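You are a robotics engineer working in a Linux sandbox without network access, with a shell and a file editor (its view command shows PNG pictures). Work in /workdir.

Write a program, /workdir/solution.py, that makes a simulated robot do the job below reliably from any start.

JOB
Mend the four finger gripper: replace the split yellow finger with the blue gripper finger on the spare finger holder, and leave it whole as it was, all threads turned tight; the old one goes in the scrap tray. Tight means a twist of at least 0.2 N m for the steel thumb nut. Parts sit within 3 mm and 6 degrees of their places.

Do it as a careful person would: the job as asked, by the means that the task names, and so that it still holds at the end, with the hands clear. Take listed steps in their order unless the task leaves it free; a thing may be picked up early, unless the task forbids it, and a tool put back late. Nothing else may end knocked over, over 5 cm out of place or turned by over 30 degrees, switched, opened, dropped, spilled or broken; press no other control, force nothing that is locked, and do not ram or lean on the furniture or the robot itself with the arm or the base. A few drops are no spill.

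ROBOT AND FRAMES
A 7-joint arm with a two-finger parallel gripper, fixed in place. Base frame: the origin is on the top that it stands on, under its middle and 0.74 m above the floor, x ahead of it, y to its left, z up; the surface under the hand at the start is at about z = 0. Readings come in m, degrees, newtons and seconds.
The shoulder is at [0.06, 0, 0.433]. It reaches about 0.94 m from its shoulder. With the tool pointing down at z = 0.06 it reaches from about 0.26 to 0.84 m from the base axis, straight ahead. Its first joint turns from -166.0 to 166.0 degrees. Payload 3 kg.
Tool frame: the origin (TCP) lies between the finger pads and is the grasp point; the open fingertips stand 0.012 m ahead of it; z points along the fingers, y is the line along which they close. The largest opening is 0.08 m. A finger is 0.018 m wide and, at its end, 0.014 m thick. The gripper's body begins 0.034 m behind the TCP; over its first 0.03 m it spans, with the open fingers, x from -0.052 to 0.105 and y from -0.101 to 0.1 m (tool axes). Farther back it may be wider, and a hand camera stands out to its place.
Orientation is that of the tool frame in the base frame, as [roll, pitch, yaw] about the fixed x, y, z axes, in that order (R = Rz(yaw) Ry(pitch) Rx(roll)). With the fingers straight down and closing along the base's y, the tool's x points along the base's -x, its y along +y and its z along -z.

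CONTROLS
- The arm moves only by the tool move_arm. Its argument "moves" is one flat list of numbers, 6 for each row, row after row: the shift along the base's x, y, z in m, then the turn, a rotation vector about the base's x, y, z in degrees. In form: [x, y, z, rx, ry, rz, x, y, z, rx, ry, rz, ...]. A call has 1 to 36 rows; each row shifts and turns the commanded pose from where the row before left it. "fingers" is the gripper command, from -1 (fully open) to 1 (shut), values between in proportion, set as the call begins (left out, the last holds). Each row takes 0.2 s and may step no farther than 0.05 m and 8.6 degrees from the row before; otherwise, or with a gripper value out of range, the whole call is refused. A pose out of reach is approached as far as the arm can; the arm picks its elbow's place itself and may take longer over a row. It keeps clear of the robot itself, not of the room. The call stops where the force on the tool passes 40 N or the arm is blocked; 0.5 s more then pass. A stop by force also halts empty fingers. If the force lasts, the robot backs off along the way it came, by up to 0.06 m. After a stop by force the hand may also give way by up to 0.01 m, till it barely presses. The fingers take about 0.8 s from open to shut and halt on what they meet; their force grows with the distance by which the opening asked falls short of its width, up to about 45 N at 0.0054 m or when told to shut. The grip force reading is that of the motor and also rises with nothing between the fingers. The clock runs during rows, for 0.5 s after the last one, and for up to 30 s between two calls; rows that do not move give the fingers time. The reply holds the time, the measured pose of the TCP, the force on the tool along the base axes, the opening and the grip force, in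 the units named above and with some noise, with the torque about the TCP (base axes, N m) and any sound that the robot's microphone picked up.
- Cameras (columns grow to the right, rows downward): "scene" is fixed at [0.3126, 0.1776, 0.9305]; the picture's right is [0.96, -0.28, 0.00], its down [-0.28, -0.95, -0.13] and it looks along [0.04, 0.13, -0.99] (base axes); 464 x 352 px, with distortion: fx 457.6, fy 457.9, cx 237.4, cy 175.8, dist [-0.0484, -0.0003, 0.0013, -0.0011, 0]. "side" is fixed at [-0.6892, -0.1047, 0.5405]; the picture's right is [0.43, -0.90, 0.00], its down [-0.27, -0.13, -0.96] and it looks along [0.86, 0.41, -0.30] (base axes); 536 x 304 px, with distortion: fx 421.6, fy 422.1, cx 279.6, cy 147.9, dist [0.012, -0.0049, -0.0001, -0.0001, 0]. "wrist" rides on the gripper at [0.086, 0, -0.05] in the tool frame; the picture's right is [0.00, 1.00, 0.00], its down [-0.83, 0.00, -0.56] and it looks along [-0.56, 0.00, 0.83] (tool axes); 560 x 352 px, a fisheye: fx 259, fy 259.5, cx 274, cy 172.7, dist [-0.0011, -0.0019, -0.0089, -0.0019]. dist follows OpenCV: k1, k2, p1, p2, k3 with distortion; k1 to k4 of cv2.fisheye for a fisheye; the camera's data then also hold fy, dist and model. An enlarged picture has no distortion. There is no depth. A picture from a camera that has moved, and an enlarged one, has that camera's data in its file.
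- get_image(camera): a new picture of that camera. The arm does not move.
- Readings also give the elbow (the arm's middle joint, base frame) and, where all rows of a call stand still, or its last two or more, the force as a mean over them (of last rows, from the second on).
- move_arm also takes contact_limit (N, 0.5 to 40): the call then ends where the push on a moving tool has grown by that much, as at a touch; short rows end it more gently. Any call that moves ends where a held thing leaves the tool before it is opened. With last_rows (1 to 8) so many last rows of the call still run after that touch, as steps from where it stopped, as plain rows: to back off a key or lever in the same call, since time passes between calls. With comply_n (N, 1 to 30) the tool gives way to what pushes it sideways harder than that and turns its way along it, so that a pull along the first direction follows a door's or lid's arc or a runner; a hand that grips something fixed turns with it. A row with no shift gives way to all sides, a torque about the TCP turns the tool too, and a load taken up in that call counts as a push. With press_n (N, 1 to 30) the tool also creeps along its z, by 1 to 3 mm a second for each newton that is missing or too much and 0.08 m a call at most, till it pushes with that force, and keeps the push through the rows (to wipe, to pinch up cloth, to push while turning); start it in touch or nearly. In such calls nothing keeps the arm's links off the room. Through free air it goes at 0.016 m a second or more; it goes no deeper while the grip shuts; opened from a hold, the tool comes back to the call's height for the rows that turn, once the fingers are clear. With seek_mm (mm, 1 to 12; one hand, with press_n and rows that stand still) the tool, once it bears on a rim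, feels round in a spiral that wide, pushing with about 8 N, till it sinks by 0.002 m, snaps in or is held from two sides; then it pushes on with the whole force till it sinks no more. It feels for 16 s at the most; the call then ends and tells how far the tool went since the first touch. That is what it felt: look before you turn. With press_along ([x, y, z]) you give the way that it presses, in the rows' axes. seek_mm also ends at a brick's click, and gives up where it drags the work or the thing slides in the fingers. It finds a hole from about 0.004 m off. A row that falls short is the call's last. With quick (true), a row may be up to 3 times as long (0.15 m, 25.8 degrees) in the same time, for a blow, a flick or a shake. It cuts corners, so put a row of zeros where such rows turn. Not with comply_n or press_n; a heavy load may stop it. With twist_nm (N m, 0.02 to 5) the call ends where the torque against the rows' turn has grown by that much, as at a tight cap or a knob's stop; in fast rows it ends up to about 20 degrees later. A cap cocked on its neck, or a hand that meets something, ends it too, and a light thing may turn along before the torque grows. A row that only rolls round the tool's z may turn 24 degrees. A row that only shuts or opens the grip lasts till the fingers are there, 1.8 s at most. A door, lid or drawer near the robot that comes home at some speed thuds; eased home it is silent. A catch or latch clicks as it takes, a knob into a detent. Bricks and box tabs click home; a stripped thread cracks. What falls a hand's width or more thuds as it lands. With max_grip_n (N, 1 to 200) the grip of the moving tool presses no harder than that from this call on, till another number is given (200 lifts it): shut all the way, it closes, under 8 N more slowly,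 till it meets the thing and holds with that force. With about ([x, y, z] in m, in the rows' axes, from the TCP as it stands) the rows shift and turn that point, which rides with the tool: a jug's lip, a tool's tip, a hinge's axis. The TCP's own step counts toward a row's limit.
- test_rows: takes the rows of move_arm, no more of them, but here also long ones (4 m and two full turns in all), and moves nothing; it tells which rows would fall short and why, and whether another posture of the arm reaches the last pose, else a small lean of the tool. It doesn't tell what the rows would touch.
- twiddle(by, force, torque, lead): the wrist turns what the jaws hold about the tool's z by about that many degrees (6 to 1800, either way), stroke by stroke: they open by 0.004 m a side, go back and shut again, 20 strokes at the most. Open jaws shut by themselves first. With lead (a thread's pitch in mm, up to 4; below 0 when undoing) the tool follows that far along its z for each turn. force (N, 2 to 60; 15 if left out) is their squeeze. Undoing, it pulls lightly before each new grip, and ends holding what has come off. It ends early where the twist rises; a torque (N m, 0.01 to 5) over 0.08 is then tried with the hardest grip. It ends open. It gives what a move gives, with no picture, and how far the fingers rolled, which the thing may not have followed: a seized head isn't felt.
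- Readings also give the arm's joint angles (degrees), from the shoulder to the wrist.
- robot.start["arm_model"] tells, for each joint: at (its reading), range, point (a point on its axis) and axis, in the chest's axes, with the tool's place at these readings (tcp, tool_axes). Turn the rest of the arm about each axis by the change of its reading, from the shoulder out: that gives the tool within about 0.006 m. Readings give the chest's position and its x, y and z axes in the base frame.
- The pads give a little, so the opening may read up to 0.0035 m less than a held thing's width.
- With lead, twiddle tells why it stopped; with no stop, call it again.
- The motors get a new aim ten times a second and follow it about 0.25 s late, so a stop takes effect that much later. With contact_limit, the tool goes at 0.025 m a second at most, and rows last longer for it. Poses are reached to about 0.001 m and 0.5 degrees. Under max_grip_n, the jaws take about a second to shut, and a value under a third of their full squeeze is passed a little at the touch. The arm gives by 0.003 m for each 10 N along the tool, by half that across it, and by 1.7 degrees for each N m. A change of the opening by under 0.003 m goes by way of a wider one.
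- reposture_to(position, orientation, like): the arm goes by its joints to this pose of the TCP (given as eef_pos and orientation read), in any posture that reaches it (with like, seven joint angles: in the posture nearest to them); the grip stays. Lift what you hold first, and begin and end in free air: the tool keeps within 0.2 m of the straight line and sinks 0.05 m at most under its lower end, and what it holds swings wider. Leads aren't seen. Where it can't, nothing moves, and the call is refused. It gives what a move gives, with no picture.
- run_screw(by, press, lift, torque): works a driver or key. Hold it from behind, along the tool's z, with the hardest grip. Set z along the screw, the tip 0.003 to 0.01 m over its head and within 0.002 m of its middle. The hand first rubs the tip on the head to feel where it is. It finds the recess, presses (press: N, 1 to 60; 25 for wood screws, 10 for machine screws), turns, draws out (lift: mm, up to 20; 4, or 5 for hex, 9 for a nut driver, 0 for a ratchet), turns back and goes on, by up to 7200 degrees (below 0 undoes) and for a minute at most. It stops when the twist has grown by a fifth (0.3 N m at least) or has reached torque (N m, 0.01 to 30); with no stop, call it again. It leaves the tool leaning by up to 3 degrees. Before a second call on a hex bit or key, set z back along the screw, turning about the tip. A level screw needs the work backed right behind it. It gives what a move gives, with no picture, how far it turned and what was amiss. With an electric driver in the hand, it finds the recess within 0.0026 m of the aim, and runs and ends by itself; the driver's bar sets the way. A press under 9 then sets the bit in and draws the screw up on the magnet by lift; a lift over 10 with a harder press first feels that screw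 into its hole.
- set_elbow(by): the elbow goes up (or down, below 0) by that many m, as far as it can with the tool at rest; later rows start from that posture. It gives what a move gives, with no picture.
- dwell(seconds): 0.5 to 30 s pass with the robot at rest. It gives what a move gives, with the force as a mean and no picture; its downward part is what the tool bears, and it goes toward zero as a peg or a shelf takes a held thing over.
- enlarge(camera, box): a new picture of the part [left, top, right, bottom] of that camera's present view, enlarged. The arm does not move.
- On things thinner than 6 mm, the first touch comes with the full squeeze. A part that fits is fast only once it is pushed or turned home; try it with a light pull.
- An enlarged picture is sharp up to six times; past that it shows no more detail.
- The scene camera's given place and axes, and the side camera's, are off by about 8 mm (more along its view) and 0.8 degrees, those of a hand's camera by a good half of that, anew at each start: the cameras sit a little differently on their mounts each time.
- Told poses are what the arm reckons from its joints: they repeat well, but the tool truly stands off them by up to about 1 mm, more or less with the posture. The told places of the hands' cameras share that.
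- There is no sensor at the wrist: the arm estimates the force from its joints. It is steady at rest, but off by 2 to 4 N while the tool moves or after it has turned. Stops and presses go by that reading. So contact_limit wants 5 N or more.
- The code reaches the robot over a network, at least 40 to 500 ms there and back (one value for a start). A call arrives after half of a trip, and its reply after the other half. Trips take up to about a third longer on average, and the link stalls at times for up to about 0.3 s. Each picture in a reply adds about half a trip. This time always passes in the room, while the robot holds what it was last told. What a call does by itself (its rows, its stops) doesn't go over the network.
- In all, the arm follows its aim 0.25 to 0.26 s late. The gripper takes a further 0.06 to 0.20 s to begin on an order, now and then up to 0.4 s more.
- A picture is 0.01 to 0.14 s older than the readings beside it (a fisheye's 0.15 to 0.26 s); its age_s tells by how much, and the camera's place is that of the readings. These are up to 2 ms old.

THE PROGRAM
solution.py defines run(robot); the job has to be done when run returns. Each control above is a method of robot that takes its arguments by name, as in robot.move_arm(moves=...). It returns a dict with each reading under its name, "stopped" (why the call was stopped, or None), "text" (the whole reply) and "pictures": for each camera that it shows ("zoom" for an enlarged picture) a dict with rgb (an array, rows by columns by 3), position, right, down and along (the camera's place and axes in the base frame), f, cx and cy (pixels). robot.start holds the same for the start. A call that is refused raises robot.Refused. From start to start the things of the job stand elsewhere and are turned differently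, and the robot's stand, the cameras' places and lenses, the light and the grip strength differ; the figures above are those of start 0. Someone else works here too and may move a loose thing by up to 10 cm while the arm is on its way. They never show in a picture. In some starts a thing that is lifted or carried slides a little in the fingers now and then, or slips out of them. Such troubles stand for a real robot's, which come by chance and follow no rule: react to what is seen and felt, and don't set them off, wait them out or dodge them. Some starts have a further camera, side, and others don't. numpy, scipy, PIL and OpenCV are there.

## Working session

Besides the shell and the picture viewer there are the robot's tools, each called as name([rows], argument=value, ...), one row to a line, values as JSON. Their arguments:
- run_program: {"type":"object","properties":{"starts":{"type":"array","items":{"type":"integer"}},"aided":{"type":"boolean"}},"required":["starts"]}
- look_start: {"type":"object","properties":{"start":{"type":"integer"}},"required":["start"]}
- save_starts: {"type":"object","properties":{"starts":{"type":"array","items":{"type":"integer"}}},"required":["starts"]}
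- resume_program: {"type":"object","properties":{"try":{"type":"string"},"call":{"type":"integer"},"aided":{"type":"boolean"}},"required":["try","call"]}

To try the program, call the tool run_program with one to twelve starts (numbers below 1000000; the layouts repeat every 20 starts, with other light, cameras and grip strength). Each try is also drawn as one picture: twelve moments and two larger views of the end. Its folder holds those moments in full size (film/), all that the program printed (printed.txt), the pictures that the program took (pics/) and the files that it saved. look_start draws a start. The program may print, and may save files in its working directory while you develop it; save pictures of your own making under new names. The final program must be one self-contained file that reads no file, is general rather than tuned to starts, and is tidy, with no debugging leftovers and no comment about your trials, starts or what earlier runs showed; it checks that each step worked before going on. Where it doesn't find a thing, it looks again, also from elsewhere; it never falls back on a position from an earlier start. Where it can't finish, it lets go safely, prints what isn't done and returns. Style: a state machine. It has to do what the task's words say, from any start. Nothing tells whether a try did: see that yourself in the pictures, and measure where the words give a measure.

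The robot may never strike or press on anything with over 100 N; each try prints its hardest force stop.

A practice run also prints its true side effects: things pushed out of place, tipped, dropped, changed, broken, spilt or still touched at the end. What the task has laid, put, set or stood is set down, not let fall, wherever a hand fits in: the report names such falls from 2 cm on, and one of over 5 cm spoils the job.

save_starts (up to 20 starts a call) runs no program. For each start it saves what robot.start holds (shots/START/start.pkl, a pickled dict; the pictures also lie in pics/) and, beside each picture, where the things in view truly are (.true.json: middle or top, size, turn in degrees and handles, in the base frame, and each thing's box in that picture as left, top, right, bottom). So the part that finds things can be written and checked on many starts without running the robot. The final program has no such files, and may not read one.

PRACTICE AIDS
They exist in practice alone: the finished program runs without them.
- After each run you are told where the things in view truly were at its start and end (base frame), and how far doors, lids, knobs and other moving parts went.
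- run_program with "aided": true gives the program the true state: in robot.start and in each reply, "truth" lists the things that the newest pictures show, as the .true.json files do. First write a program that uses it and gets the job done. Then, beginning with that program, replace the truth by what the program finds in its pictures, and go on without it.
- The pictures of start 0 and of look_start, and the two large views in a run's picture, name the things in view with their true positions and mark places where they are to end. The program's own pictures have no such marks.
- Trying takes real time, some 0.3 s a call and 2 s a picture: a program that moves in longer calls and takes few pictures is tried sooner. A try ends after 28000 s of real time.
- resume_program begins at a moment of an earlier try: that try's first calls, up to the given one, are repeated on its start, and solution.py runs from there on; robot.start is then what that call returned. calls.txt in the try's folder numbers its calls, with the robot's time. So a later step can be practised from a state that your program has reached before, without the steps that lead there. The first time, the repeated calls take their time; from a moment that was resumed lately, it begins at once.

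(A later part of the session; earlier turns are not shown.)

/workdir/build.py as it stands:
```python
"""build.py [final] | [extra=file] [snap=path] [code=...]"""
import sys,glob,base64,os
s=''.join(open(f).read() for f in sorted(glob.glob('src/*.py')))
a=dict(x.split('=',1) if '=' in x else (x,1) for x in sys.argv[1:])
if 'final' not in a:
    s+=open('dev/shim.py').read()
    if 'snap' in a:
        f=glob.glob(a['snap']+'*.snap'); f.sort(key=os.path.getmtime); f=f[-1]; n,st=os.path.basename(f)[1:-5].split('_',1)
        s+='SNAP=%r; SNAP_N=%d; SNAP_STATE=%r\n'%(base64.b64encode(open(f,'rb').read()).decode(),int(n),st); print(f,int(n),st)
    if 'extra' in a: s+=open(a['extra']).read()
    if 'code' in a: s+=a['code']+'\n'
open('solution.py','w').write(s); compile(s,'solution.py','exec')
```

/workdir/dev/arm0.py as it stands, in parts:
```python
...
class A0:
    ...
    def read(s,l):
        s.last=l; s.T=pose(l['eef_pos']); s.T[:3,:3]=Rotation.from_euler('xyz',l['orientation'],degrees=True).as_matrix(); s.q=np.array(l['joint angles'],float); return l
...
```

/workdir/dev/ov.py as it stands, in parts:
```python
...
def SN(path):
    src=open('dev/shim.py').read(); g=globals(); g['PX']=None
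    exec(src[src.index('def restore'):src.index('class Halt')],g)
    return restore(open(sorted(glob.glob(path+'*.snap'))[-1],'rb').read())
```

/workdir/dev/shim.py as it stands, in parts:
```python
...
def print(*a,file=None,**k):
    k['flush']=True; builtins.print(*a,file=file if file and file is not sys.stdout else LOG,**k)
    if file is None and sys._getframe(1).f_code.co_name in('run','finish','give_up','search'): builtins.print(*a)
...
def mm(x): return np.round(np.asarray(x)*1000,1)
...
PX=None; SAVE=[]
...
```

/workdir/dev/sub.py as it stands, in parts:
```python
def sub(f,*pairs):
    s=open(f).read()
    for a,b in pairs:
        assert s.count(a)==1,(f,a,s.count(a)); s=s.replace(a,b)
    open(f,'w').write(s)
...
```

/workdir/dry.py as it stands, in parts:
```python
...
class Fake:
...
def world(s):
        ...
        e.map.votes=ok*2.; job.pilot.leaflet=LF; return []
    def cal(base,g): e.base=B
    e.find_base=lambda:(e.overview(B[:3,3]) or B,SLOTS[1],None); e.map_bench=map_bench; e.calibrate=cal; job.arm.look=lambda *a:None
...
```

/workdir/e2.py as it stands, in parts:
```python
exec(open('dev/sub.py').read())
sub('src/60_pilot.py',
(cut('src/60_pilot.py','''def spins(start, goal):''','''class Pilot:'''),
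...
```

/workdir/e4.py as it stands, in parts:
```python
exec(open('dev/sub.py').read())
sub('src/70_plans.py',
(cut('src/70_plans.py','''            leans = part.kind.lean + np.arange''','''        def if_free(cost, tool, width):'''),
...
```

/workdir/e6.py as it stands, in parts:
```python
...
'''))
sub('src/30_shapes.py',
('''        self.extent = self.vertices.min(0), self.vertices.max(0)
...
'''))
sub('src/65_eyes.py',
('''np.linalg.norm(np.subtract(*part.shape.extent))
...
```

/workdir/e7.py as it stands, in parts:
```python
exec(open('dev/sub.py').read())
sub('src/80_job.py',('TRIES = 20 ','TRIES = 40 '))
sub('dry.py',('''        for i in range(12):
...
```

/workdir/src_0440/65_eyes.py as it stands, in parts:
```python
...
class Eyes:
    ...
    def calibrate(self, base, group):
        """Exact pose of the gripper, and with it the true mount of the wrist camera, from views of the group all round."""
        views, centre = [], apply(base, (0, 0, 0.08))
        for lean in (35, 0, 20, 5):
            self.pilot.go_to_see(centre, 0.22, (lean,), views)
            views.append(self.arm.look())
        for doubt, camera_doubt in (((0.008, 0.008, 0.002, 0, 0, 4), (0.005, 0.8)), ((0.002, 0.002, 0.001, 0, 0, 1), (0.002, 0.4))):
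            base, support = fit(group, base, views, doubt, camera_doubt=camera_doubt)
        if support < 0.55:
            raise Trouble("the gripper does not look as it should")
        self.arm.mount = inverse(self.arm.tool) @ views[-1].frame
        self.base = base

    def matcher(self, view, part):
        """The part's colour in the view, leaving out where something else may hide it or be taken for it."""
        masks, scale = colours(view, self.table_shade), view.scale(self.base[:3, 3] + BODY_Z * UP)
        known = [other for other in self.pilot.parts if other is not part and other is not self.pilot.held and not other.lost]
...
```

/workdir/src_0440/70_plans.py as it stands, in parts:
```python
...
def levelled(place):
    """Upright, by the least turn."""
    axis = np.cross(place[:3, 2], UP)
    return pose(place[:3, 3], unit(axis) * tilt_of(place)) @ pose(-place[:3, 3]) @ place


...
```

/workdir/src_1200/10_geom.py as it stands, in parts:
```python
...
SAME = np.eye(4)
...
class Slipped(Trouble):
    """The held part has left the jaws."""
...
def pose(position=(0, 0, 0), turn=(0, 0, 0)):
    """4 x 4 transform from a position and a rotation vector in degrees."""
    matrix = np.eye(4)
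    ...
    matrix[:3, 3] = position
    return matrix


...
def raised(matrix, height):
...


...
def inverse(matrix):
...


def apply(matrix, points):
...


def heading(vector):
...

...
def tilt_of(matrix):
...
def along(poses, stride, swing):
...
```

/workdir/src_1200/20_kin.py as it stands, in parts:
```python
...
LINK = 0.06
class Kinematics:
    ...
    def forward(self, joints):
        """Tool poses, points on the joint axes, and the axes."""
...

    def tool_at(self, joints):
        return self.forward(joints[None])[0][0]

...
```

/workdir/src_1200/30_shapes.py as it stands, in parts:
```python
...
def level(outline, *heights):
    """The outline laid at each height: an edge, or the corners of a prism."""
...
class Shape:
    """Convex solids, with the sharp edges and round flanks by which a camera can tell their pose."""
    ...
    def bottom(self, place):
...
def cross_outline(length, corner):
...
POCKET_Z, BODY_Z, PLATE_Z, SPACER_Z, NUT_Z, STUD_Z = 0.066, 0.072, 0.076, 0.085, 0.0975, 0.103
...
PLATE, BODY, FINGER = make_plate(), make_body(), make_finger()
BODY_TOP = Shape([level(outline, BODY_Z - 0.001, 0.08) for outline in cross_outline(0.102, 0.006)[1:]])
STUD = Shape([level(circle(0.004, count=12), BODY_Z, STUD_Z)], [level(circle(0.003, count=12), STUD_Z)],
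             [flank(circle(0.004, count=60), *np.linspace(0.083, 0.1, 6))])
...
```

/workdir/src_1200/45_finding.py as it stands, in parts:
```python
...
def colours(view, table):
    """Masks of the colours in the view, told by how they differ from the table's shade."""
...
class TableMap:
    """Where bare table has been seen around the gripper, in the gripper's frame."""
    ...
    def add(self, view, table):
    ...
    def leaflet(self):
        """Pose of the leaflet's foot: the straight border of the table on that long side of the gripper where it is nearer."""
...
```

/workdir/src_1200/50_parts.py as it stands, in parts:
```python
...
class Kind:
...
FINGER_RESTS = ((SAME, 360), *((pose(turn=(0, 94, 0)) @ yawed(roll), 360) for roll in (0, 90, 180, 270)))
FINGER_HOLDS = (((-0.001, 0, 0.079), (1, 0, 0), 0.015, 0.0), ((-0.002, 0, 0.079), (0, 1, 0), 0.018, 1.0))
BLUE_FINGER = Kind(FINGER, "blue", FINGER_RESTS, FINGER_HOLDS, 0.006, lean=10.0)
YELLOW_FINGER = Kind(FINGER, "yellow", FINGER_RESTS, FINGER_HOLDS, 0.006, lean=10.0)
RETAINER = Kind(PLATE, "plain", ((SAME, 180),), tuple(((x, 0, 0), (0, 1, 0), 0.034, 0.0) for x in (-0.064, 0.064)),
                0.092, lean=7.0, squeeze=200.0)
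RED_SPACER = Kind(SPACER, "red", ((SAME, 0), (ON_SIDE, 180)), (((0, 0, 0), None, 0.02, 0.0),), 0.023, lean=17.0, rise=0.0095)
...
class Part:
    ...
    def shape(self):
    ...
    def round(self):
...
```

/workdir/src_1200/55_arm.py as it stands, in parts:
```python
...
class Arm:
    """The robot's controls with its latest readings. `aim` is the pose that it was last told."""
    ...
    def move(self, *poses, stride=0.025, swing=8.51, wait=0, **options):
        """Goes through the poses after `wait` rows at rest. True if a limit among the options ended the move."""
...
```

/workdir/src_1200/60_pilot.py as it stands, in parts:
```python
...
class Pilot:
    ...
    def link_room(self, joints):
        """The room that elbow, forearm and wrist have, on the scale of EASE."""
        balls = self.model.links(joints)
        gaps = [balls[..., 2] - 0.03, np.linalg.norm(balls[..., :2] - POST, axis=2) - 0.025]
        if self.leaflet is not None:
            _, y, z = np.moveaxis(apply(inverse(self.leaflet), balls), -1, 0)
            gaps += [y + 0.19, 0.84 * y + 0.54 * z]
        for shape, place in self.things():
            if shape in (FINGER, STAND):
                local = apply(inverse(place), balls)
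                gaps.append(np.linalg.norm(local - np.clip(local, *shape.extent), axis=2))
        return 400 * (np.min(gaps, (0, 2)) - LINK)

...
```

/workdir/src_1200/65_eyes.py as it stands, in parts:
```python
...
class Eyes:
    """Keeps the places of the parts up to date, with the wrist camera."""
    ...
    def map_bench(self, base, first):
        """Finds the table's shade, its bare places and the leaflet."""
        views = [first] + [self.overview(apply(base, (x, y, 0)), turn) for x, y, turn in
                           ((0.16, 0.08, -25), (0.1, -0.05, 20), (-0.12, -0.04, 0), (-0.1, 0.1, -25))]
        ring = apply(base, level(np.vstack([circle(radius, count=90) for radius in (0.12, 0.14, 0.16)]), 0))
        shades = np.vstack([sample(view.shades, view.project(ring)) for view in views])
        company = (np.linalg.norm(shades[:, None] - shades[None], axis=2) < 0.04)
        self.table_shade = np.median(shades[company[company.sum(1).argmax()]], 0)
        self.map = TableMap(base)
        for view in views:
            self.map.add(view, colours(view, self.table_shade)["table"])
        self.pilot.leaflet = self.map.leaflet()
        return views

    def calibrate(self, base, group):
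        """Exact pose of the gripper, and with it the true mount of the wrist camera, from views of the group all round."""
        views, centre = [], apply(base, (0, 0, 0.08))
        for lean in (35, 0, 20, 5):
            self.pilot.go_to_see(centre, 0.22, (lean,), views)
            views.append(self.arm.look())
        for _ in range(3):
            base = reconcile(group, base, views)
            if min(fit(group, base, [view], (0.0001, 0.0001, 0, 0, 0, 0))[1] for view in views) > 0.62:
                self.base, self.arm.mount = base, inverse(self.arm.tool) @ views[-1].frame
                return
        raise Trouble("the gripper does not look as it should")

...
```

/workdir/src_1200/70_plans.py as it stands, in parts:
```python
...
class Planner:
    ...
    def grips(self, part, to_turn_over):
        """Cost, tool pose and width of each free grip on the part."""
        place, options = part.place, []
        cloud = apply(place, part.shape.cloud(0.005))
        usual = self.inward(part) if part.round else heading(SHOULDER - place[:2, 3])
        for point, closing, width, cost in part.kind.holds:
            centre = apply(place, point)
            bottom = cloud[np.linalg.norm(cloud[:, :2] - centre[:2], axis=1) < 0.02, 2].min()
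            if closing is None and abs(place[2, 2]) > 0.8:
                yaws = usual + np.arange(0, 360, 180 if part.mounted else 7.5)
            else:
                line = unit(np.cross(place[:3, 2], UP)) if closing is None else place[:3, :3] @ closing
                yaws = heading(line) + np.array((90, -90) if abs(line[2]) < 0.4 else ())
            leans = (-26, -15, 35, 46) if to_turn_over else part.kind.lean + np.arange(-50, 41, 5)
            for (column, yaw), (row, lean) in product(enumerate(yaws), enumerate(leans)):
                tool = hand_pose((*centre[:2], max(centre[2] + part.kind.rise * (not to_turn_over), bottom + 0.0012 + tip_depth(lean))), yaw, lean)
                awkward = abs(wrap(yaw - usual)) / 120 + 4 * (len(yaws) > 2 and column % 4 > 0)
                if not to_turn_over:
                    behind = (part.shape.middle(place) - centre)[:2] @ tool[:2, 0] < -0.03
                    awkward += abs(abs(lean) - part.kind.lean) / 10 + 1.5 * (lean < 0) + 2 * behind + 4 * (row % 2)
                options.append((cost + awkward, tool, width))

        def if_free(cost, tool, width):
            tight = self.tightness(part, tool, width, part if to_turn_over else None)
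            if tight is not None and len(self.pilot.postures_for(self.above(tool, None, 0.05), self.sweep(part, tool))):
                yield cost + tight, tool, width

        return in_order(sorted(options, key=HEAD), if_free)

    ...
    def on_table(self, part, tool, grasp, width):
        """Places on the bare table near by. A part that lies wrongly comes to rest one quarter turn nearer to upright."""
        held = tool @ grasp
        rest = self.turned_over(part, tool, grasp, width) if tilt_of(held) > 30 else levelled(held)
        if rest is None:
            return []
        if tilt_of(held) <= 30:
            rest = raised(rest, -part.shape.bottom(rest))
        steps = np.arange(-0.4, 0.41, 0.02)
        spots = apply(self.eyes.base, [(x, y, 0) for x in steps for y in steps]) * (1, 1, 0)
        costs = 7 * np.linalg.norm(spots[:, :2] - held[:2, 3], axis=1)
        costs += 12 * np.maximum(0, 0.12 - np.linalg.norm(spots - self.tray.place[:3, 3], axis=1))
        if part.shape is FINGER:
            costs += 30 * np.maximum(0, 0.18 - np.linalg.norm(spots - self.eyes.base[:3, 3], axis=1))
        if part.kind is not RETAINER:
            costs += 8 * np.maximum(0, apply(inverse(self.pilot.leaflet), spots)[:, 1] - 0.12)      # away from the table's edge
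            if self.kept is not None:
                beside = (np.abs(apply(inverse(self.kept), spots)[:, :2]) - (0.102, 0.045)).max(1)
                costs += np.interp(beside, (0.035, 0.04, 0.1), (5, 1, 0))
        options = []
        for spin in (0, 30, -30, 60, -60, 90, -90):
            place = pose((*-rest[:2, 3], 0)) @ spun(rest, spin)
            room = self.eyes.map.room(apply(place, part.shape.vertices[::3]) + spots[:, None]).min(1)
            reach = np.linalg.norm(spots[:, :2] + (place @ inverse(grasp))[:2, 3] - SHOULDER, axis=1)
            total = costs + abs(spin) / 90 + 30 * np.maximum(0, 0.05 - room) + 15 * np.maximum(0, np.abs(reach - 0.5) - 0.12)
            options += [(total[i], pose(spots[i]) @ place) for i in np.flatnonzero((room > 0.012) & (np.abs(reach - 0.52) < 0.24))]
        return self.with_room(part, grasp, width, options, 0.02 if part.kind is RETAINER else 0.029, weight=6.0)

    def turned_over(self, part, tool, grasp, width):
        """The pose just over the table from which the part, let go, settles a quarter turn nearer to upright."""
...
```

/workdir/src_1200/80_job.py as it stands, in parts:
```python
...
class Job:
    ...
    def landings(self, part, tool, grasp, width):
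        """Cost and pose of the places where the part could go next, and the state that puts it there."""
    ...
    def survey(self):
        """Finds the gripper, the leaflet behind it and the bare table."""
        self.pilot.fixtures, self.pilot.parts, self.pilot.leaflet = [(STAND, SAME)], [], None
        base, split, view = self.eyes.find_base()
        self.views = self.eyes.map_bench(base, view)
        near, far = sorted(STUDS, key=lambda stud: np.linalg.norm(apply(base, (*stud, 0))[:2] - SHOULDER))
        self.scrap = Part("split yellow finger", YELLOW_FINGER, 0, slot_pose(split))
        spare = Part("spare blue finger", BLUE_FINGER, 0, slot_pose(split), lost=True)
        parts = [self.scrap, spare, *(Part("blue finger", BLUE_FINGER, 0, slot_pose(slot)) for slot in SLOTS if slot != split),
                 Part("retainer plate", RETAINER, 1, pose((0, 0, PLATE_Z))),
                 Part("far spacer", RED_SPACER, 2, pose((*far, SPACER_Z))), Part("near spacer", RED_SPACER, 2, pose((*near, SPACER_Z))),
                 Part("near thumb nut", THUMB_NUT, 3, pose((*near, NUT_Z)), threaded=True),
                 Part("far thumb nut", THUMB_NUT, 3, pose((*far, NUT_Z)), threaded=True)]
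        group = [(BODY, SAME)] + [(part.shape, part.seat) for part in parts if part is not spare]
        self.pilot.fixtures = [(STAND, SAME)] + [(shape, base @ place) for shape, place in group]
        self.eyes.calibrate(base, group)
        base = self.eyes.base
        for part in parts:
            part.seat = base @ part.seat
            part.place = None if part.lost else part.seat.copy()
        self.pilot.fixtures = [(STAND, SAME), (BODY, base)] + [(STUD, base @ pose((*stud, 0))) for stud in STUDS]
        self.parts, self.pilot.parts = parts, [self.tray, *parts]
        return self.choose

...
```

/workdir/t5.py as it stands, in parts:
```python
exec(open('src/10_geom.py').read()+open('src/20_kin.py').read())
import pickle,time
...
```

```bash
cd /workdir; cat > /tmp/ed.py <<'E'
exec(open('dev/sub.py').read())
# leaflet: chart again with the corrected mount
sub('src/65_eyes.py',
('''        self.map = TableMap(base)
        for view in views:
            self.map.add(view, colours(view, self.table_shade)["table"])
        self.pilot.leaflet = self.map.leaflet()
        return views

    def calibrate(self, base, group):
        """Exact pose of the gripper, and with it the true mount of the wrist camera, from views of the group all round."""
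''','''        self.chart(base, views, 0.025)
        return views

    def chart(self, base, views, margin):
        self.map = TableMap(base)
        for view in views:
            self.map.add(view, colours(view, self.table_shade)["table"])
        self.pilot.leaflet = self.map.leaflet() @ pose((0, margin, 0))

    def calibrate(self, base, group, earlier):
        """Exact pose of the gripper, and with it the true mount of the wrist camera, from views of the group all round.

        The earlier views and the map are corrected to match.
        """
'''),
('''                self.base, self.arm.mount = base, inverse(self.arm.tool) @ views[-1].frame
                return
''','''                mount = inverse(self.arm.tool) @ views[-1].frame
                for view in earlier:
                    view.frame = view.frame @ inverse(self.arm.mount) @ mount
                self.base, self.arm.mount = base, mount
                return self.chart(base, earlier, 0.005)
'''))
sub('src/80_job.py',('self.eyes.calibrate(base, group)','self.eyes.calibrate(base, group, self.views)'))
# self collision
sub('src/20_kin.py',('''    def tool_at(self, joints):''','''    def fold_room(self, joints):
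        """Room between the wrist's bulge and the shoulder's housing when the arm is folded."""
        _, points, axes = self.forward(joints)
        return np.linalg.norm(points[:, 4] + 0.075 * axes[:, 5] - points[:, 1] - 0.08 * axes[:, 1], axis=1) - 0.143

    def tool_at(self, joints):'''))
sub('src/60_pilot.py',('return 400 * (np.min(gaps, (0, 2)) - LINK)','return np.minimum(400 * (np.min(gaps, (0, 2)) - LINK), 1000 * self.model.fold_room(joints))'))
sub('src/30_shapes.py',('''BODY_TOP = Shape([level(outline, BODY_Z - 0.001, 0.08) for outline in cross_outline(0.102, 0.006)[1:]])
''',''))
sub('dry.py',('def cal(base,g): e.base=B','def cal(base,g,v): e.base=B'))
E
python3 /tmp/ed.py; grep -n BODY_TOP src/*; timeout 550 python3 t63.py 19
```

```text
leaflet [-0.0148 -0.1294] 4.999999999999998
 0.08  17 17 17 27 37 27-23-23-23-23-23 27-23 27 17 17 17
 0.07  17 17 17 27 27 37  .  .  .  . 27 27 27 27 17 17 17
 0.06   7 17 17 27 27 47  .  .  .  .  . 47 27 27 17 17 17
 0.05  17 17 17 27 47  .  #  #  #  #  #  . 47 27 17 17 17
 0.04  17 17 27 47 47  .  #  #  #  #  #  .  . 47-13 17 17
 0.03  17  7 27 47  .  .  #  #  #  #  #  .  . 47 27 17 17
 0.02  17 17 37 47  .  .  #  #  #  #  #  .  . 47 37 17 17
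 0.01  17 17 37  .  .  .  #  #  #  #  #  .  .  . 37 17 17
 0.00  17 27 37  .  .  .  #  #  #  #  #  .  .  . 47 27 17
-0.01  17 17 47  .  .  .  #  #  #  #  #  .  .  . 37 17 17
-0.02  17 17 37 47  .  .  #  #  #  #  #  .  .  . 37 17 17
-0.03  17 17 27 17  .  .  #  #  #  #  #  .  . 17 27 17 17
-0.04  17 17 27 27  .  .  #  #  #  #  #  .  . 27 27 27 17
-0.05  17 17 17 27 27  .  #  #  #  #  #  . 27 27 27 27 17
-0.06  17 17 17 27 27 27  .  .  .  .  . 27 27 27 17 17 17
-0.07  17 17 17 27 22 27 27  .  .  . 27 27 22 22 17 17 17
-0.08  17 17 17 27 27 27 27  .  .  .  .  .  .  .  7  7  7
-0.09  17 17 17 17 17  .  .  .  .  .  .  .  .  .  7  2 -3
-0.10  17 17 17 17  .  .  .  .  .  .  .  .  .  .  . -3 -3
-0.11  27  7  7 22  .  .  .  .  .  .  .  .  .  #  #  #  #
-0.12  27 27 27 27  .  .  .  .  #  #  #  #  #  #  #  #  #
-0.13  37 37  #  #  #  #  #  #  #  #  #  #  #  #  #  #  #
```

```bash
cd /workdir; cat > /tmp/ed.py <<'E'
exec(open('dev/sub.py').read())
sub('src/50_parts.py',
('''FINGER_HOLDS = (((-0.001, 0, 0.079), (1, 0, 0), 0.015, 0.0), ((-0.002, 0, 0.079), (0, 1, 0), 0.018, 1.0))
''','''FINGER_HOLDS = (((-0.001, 0, 0.079), (1, 0, 0), 0.015, 0.0), ((-0.002, 0, 0.079), (0, 1, 0), 0.018, 1.0),
                *(((0, 0, z), closing, width, 3.0) for z in (0.05, 0.025) for closing, width in (((1, 0, 0), 0.0165), ((0, 1, 0), 0.02))))
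PLATE_HOLDS = tuple(((side * x, 0, 0), (0, 1, 0), 0.034, cost) for x, cost in ((0.064, 0.0), (0.088, 4.0)) for side in (-1, 1))
'''),
('''RETAINER = Kind(PLATE, "plain", ((SAME, 180),), tuple(((x, 0, 0), (0, 1, 0), 0.034, 0.0) for x in (-0.064, 0.064)),
                0.092, lean=7.0, squeeze=200.0)''','''RETAINER = Kind(PLATE, "plain", ((SAME, 180),), PLATE_HOLDS, 0.092, lean=7.0, squeeze=200.0)'''))
sub('src/70_plans.py',
('leans = (-26, -15, 35, 46) if to_turn_over','leans = (-26, -15, 35, 46, 0, 18) if to_turn_over'),
('''        """Places on the bare table near by. A part that lies wrongly comes to rest one quarter turn nearer to upright."""
        held = tool @ grasp
        rest = self.turned_over(part, tool, grasp, width) if tilt_of(held) > 30 else levelled(held)
        if rest is None:
            return []
        if tilt_of(held) <= 30:
            rest = raised(rest, -part.shape.bottom(rest))
''','''        """Places on the bare table near by. A part that lies wrongly comes to rest one quarter turn nearer to upright.

        If this grip doesn't allow for that, it is moved as it lies, to where there is room for a better one.
        """
        held = tool @ grasp
        turned = self.turned_over(part, tool, grasp, width) if tilt_of(held) > 30 else None
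        rest = held if tilt_of(held) > 30 else levelled(held)
        rest = raised(rest, -part.shape.bottom(rest)) if turned is None else turned
'''),
('''        if part.shape is FINGER:
            costs += 30''','''        if turned is None and tilt_of(held) > 30:
            costs += 6 + 100 * np.maximum(0, 0.06 - np.linalg.norm(spots[:, :2] - part.place[:2, 3], axis=1))
        if part.shape is FINGER:
            costs += 30'''))
E
python3 /tmp/ed.py; cat > t73.py <<'E'
exec(open('dry.py').read().split("if __name__")[0]); V=True
job=SN('runs/048_start339/s0436_reach'); B=job.eyes.base
job.scrap.kind=YELLOW_FINGER
for part in (job.scrap,):
  for turn in (False,True):
    t=time.time(); G=list(islice(job.planner.grips(part,turn),6)); print(len(G),time.time()-t)
    if turn: job.scrap=None
    for cost,tool,width in G:
        T=inverse(B)@tool; grasp=inverse(tool)@part.place
        Ls=list(islice(job.landings(part,tool,grasp,width),2))
        print('  %.2f'%cost,T[:3,3],'yaw %.0f lean %.0f'%(heading(T[:3,0]),np.degrees(np.arcsin(T[2,0]))),'landings',[(round(c,2),(inverse(B)@P)[:2,3].round(3),round(tilt_of(P))) for c,P,s in Ls])
E
python3 t73.py
```

```text
0 0.3130989074707031
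0 0.08629560470581055
```

```bash
cd /workdir; cat > dev/x9.py <<'E'
# ---- practice fixture: lets parts go in mid carry
RNG=None; DROPPED={}; PLAN={}
_follow=Arm.follow
def follow(self,way):
    f=sys._getframe(1)
    if f.f_code.co_name=='go' and sys._getframe(2).f_code.co_name=='carry':
        job=sys._getframe(2).f_locals['self']; part=job.pilot.held
        key=(part.name,part is job.due); left=next((n for k,n in PLAN.items() if k in part.name),0)
        upright=tilt_of(self.tool@job.pilot.grasp)<30
        if DROPPED.get(key,0)<left and upright and not part.lost:
            DROPPED[key]=DROPPED.get(key,0)+1
            self.aim=self.tool; steps=along([self.tool,*way],0.025,8.51); k=max(1,int(RNG.uniform(0.1,0.85)*len(steps)))
            self.move(*steps[:k]); print('DROP',part.name,'at',mm(apply(inverse(job.eyes.base),(self.tool@job.pilot.grasp)[:3,3])),'call',PX.n)
            try: self.move(*steps[k:k+4],steps[min(k+3,len(steps)-1)],fingers=1-(job.width+0.004)/0.04)
            except Trouble: pass
            raise Slipped('let go by the fixture')
    return _follow(self,way)
Arm.follow=follow
_examine=Eyes.examine
def examine(self,part,point):
    r=_examine(self,part,point)
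    for t in PX.truth:
        if 'centre' in t and t['name'].split()[-1]==part.name.split()[-1] and np.linalg.norm(np.array(t['centre'])-point)<0.12 and (part.shape is not FINGER or t['tilt']>2 or t['centre'][2]<0.1) and ('yellow' in t['name'])==('yellow' in part.name):
            print('   TRUE',t['name'],t['centre'],'uv',mm(apply(inverse(self.base),t['centre'])),'yaw',t['yaw'],'tilt',t['tilt'],t['foot_top_z'],'found' if r else 'MISSED')
    return r
Eyes.examine=examine
_run=run
def run(robot):
    global RNG,PLAN
    seed=int(robot.start['pictures']['wrist']['rgb'].astype(np.int64).sum()); RNG=np.random.default_rng(seed)
    PLAN=PLANS[seed%len(PLANS)]; print('PLAN',PLAN)
    _run(robot)
E
cat > /tmp/seeds.py <<'E'
E
python3 build.py extra=dev/x9.py "code=PLANS=[{'nut':1,'spacer':1,'plate':1,'finger':1},{'finger':2,'plate':2},{'finger':2,'spacer':1}]
KEEP=True
def HALT(job,name):
    job.bad=getattr(job,'bad',0)+1 if name=='recover' else 0 if name in('lift','loosen') else getattr(job,'bad',0)
    job.setbacks=0
    return job.bad>4 or PX.t>3600 or name=='tighten' or (name=='insert' and 'spacer' in job.part.name and not ({'spacer','nut'}&set(PLAN)))"; python3 dry.py 1 19 2>&1 | tail -3
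```

```text
1 picks 12 reps 35 HELD [] top 0.16 margin 3 cpu 77 [] 
Done: the spare finger is in, both nuts are tight and the split finger is in the scrap tray.
19 picks 12 reps 43 HELD [] top 0.14 margin 4 cpu 86 [] 
```

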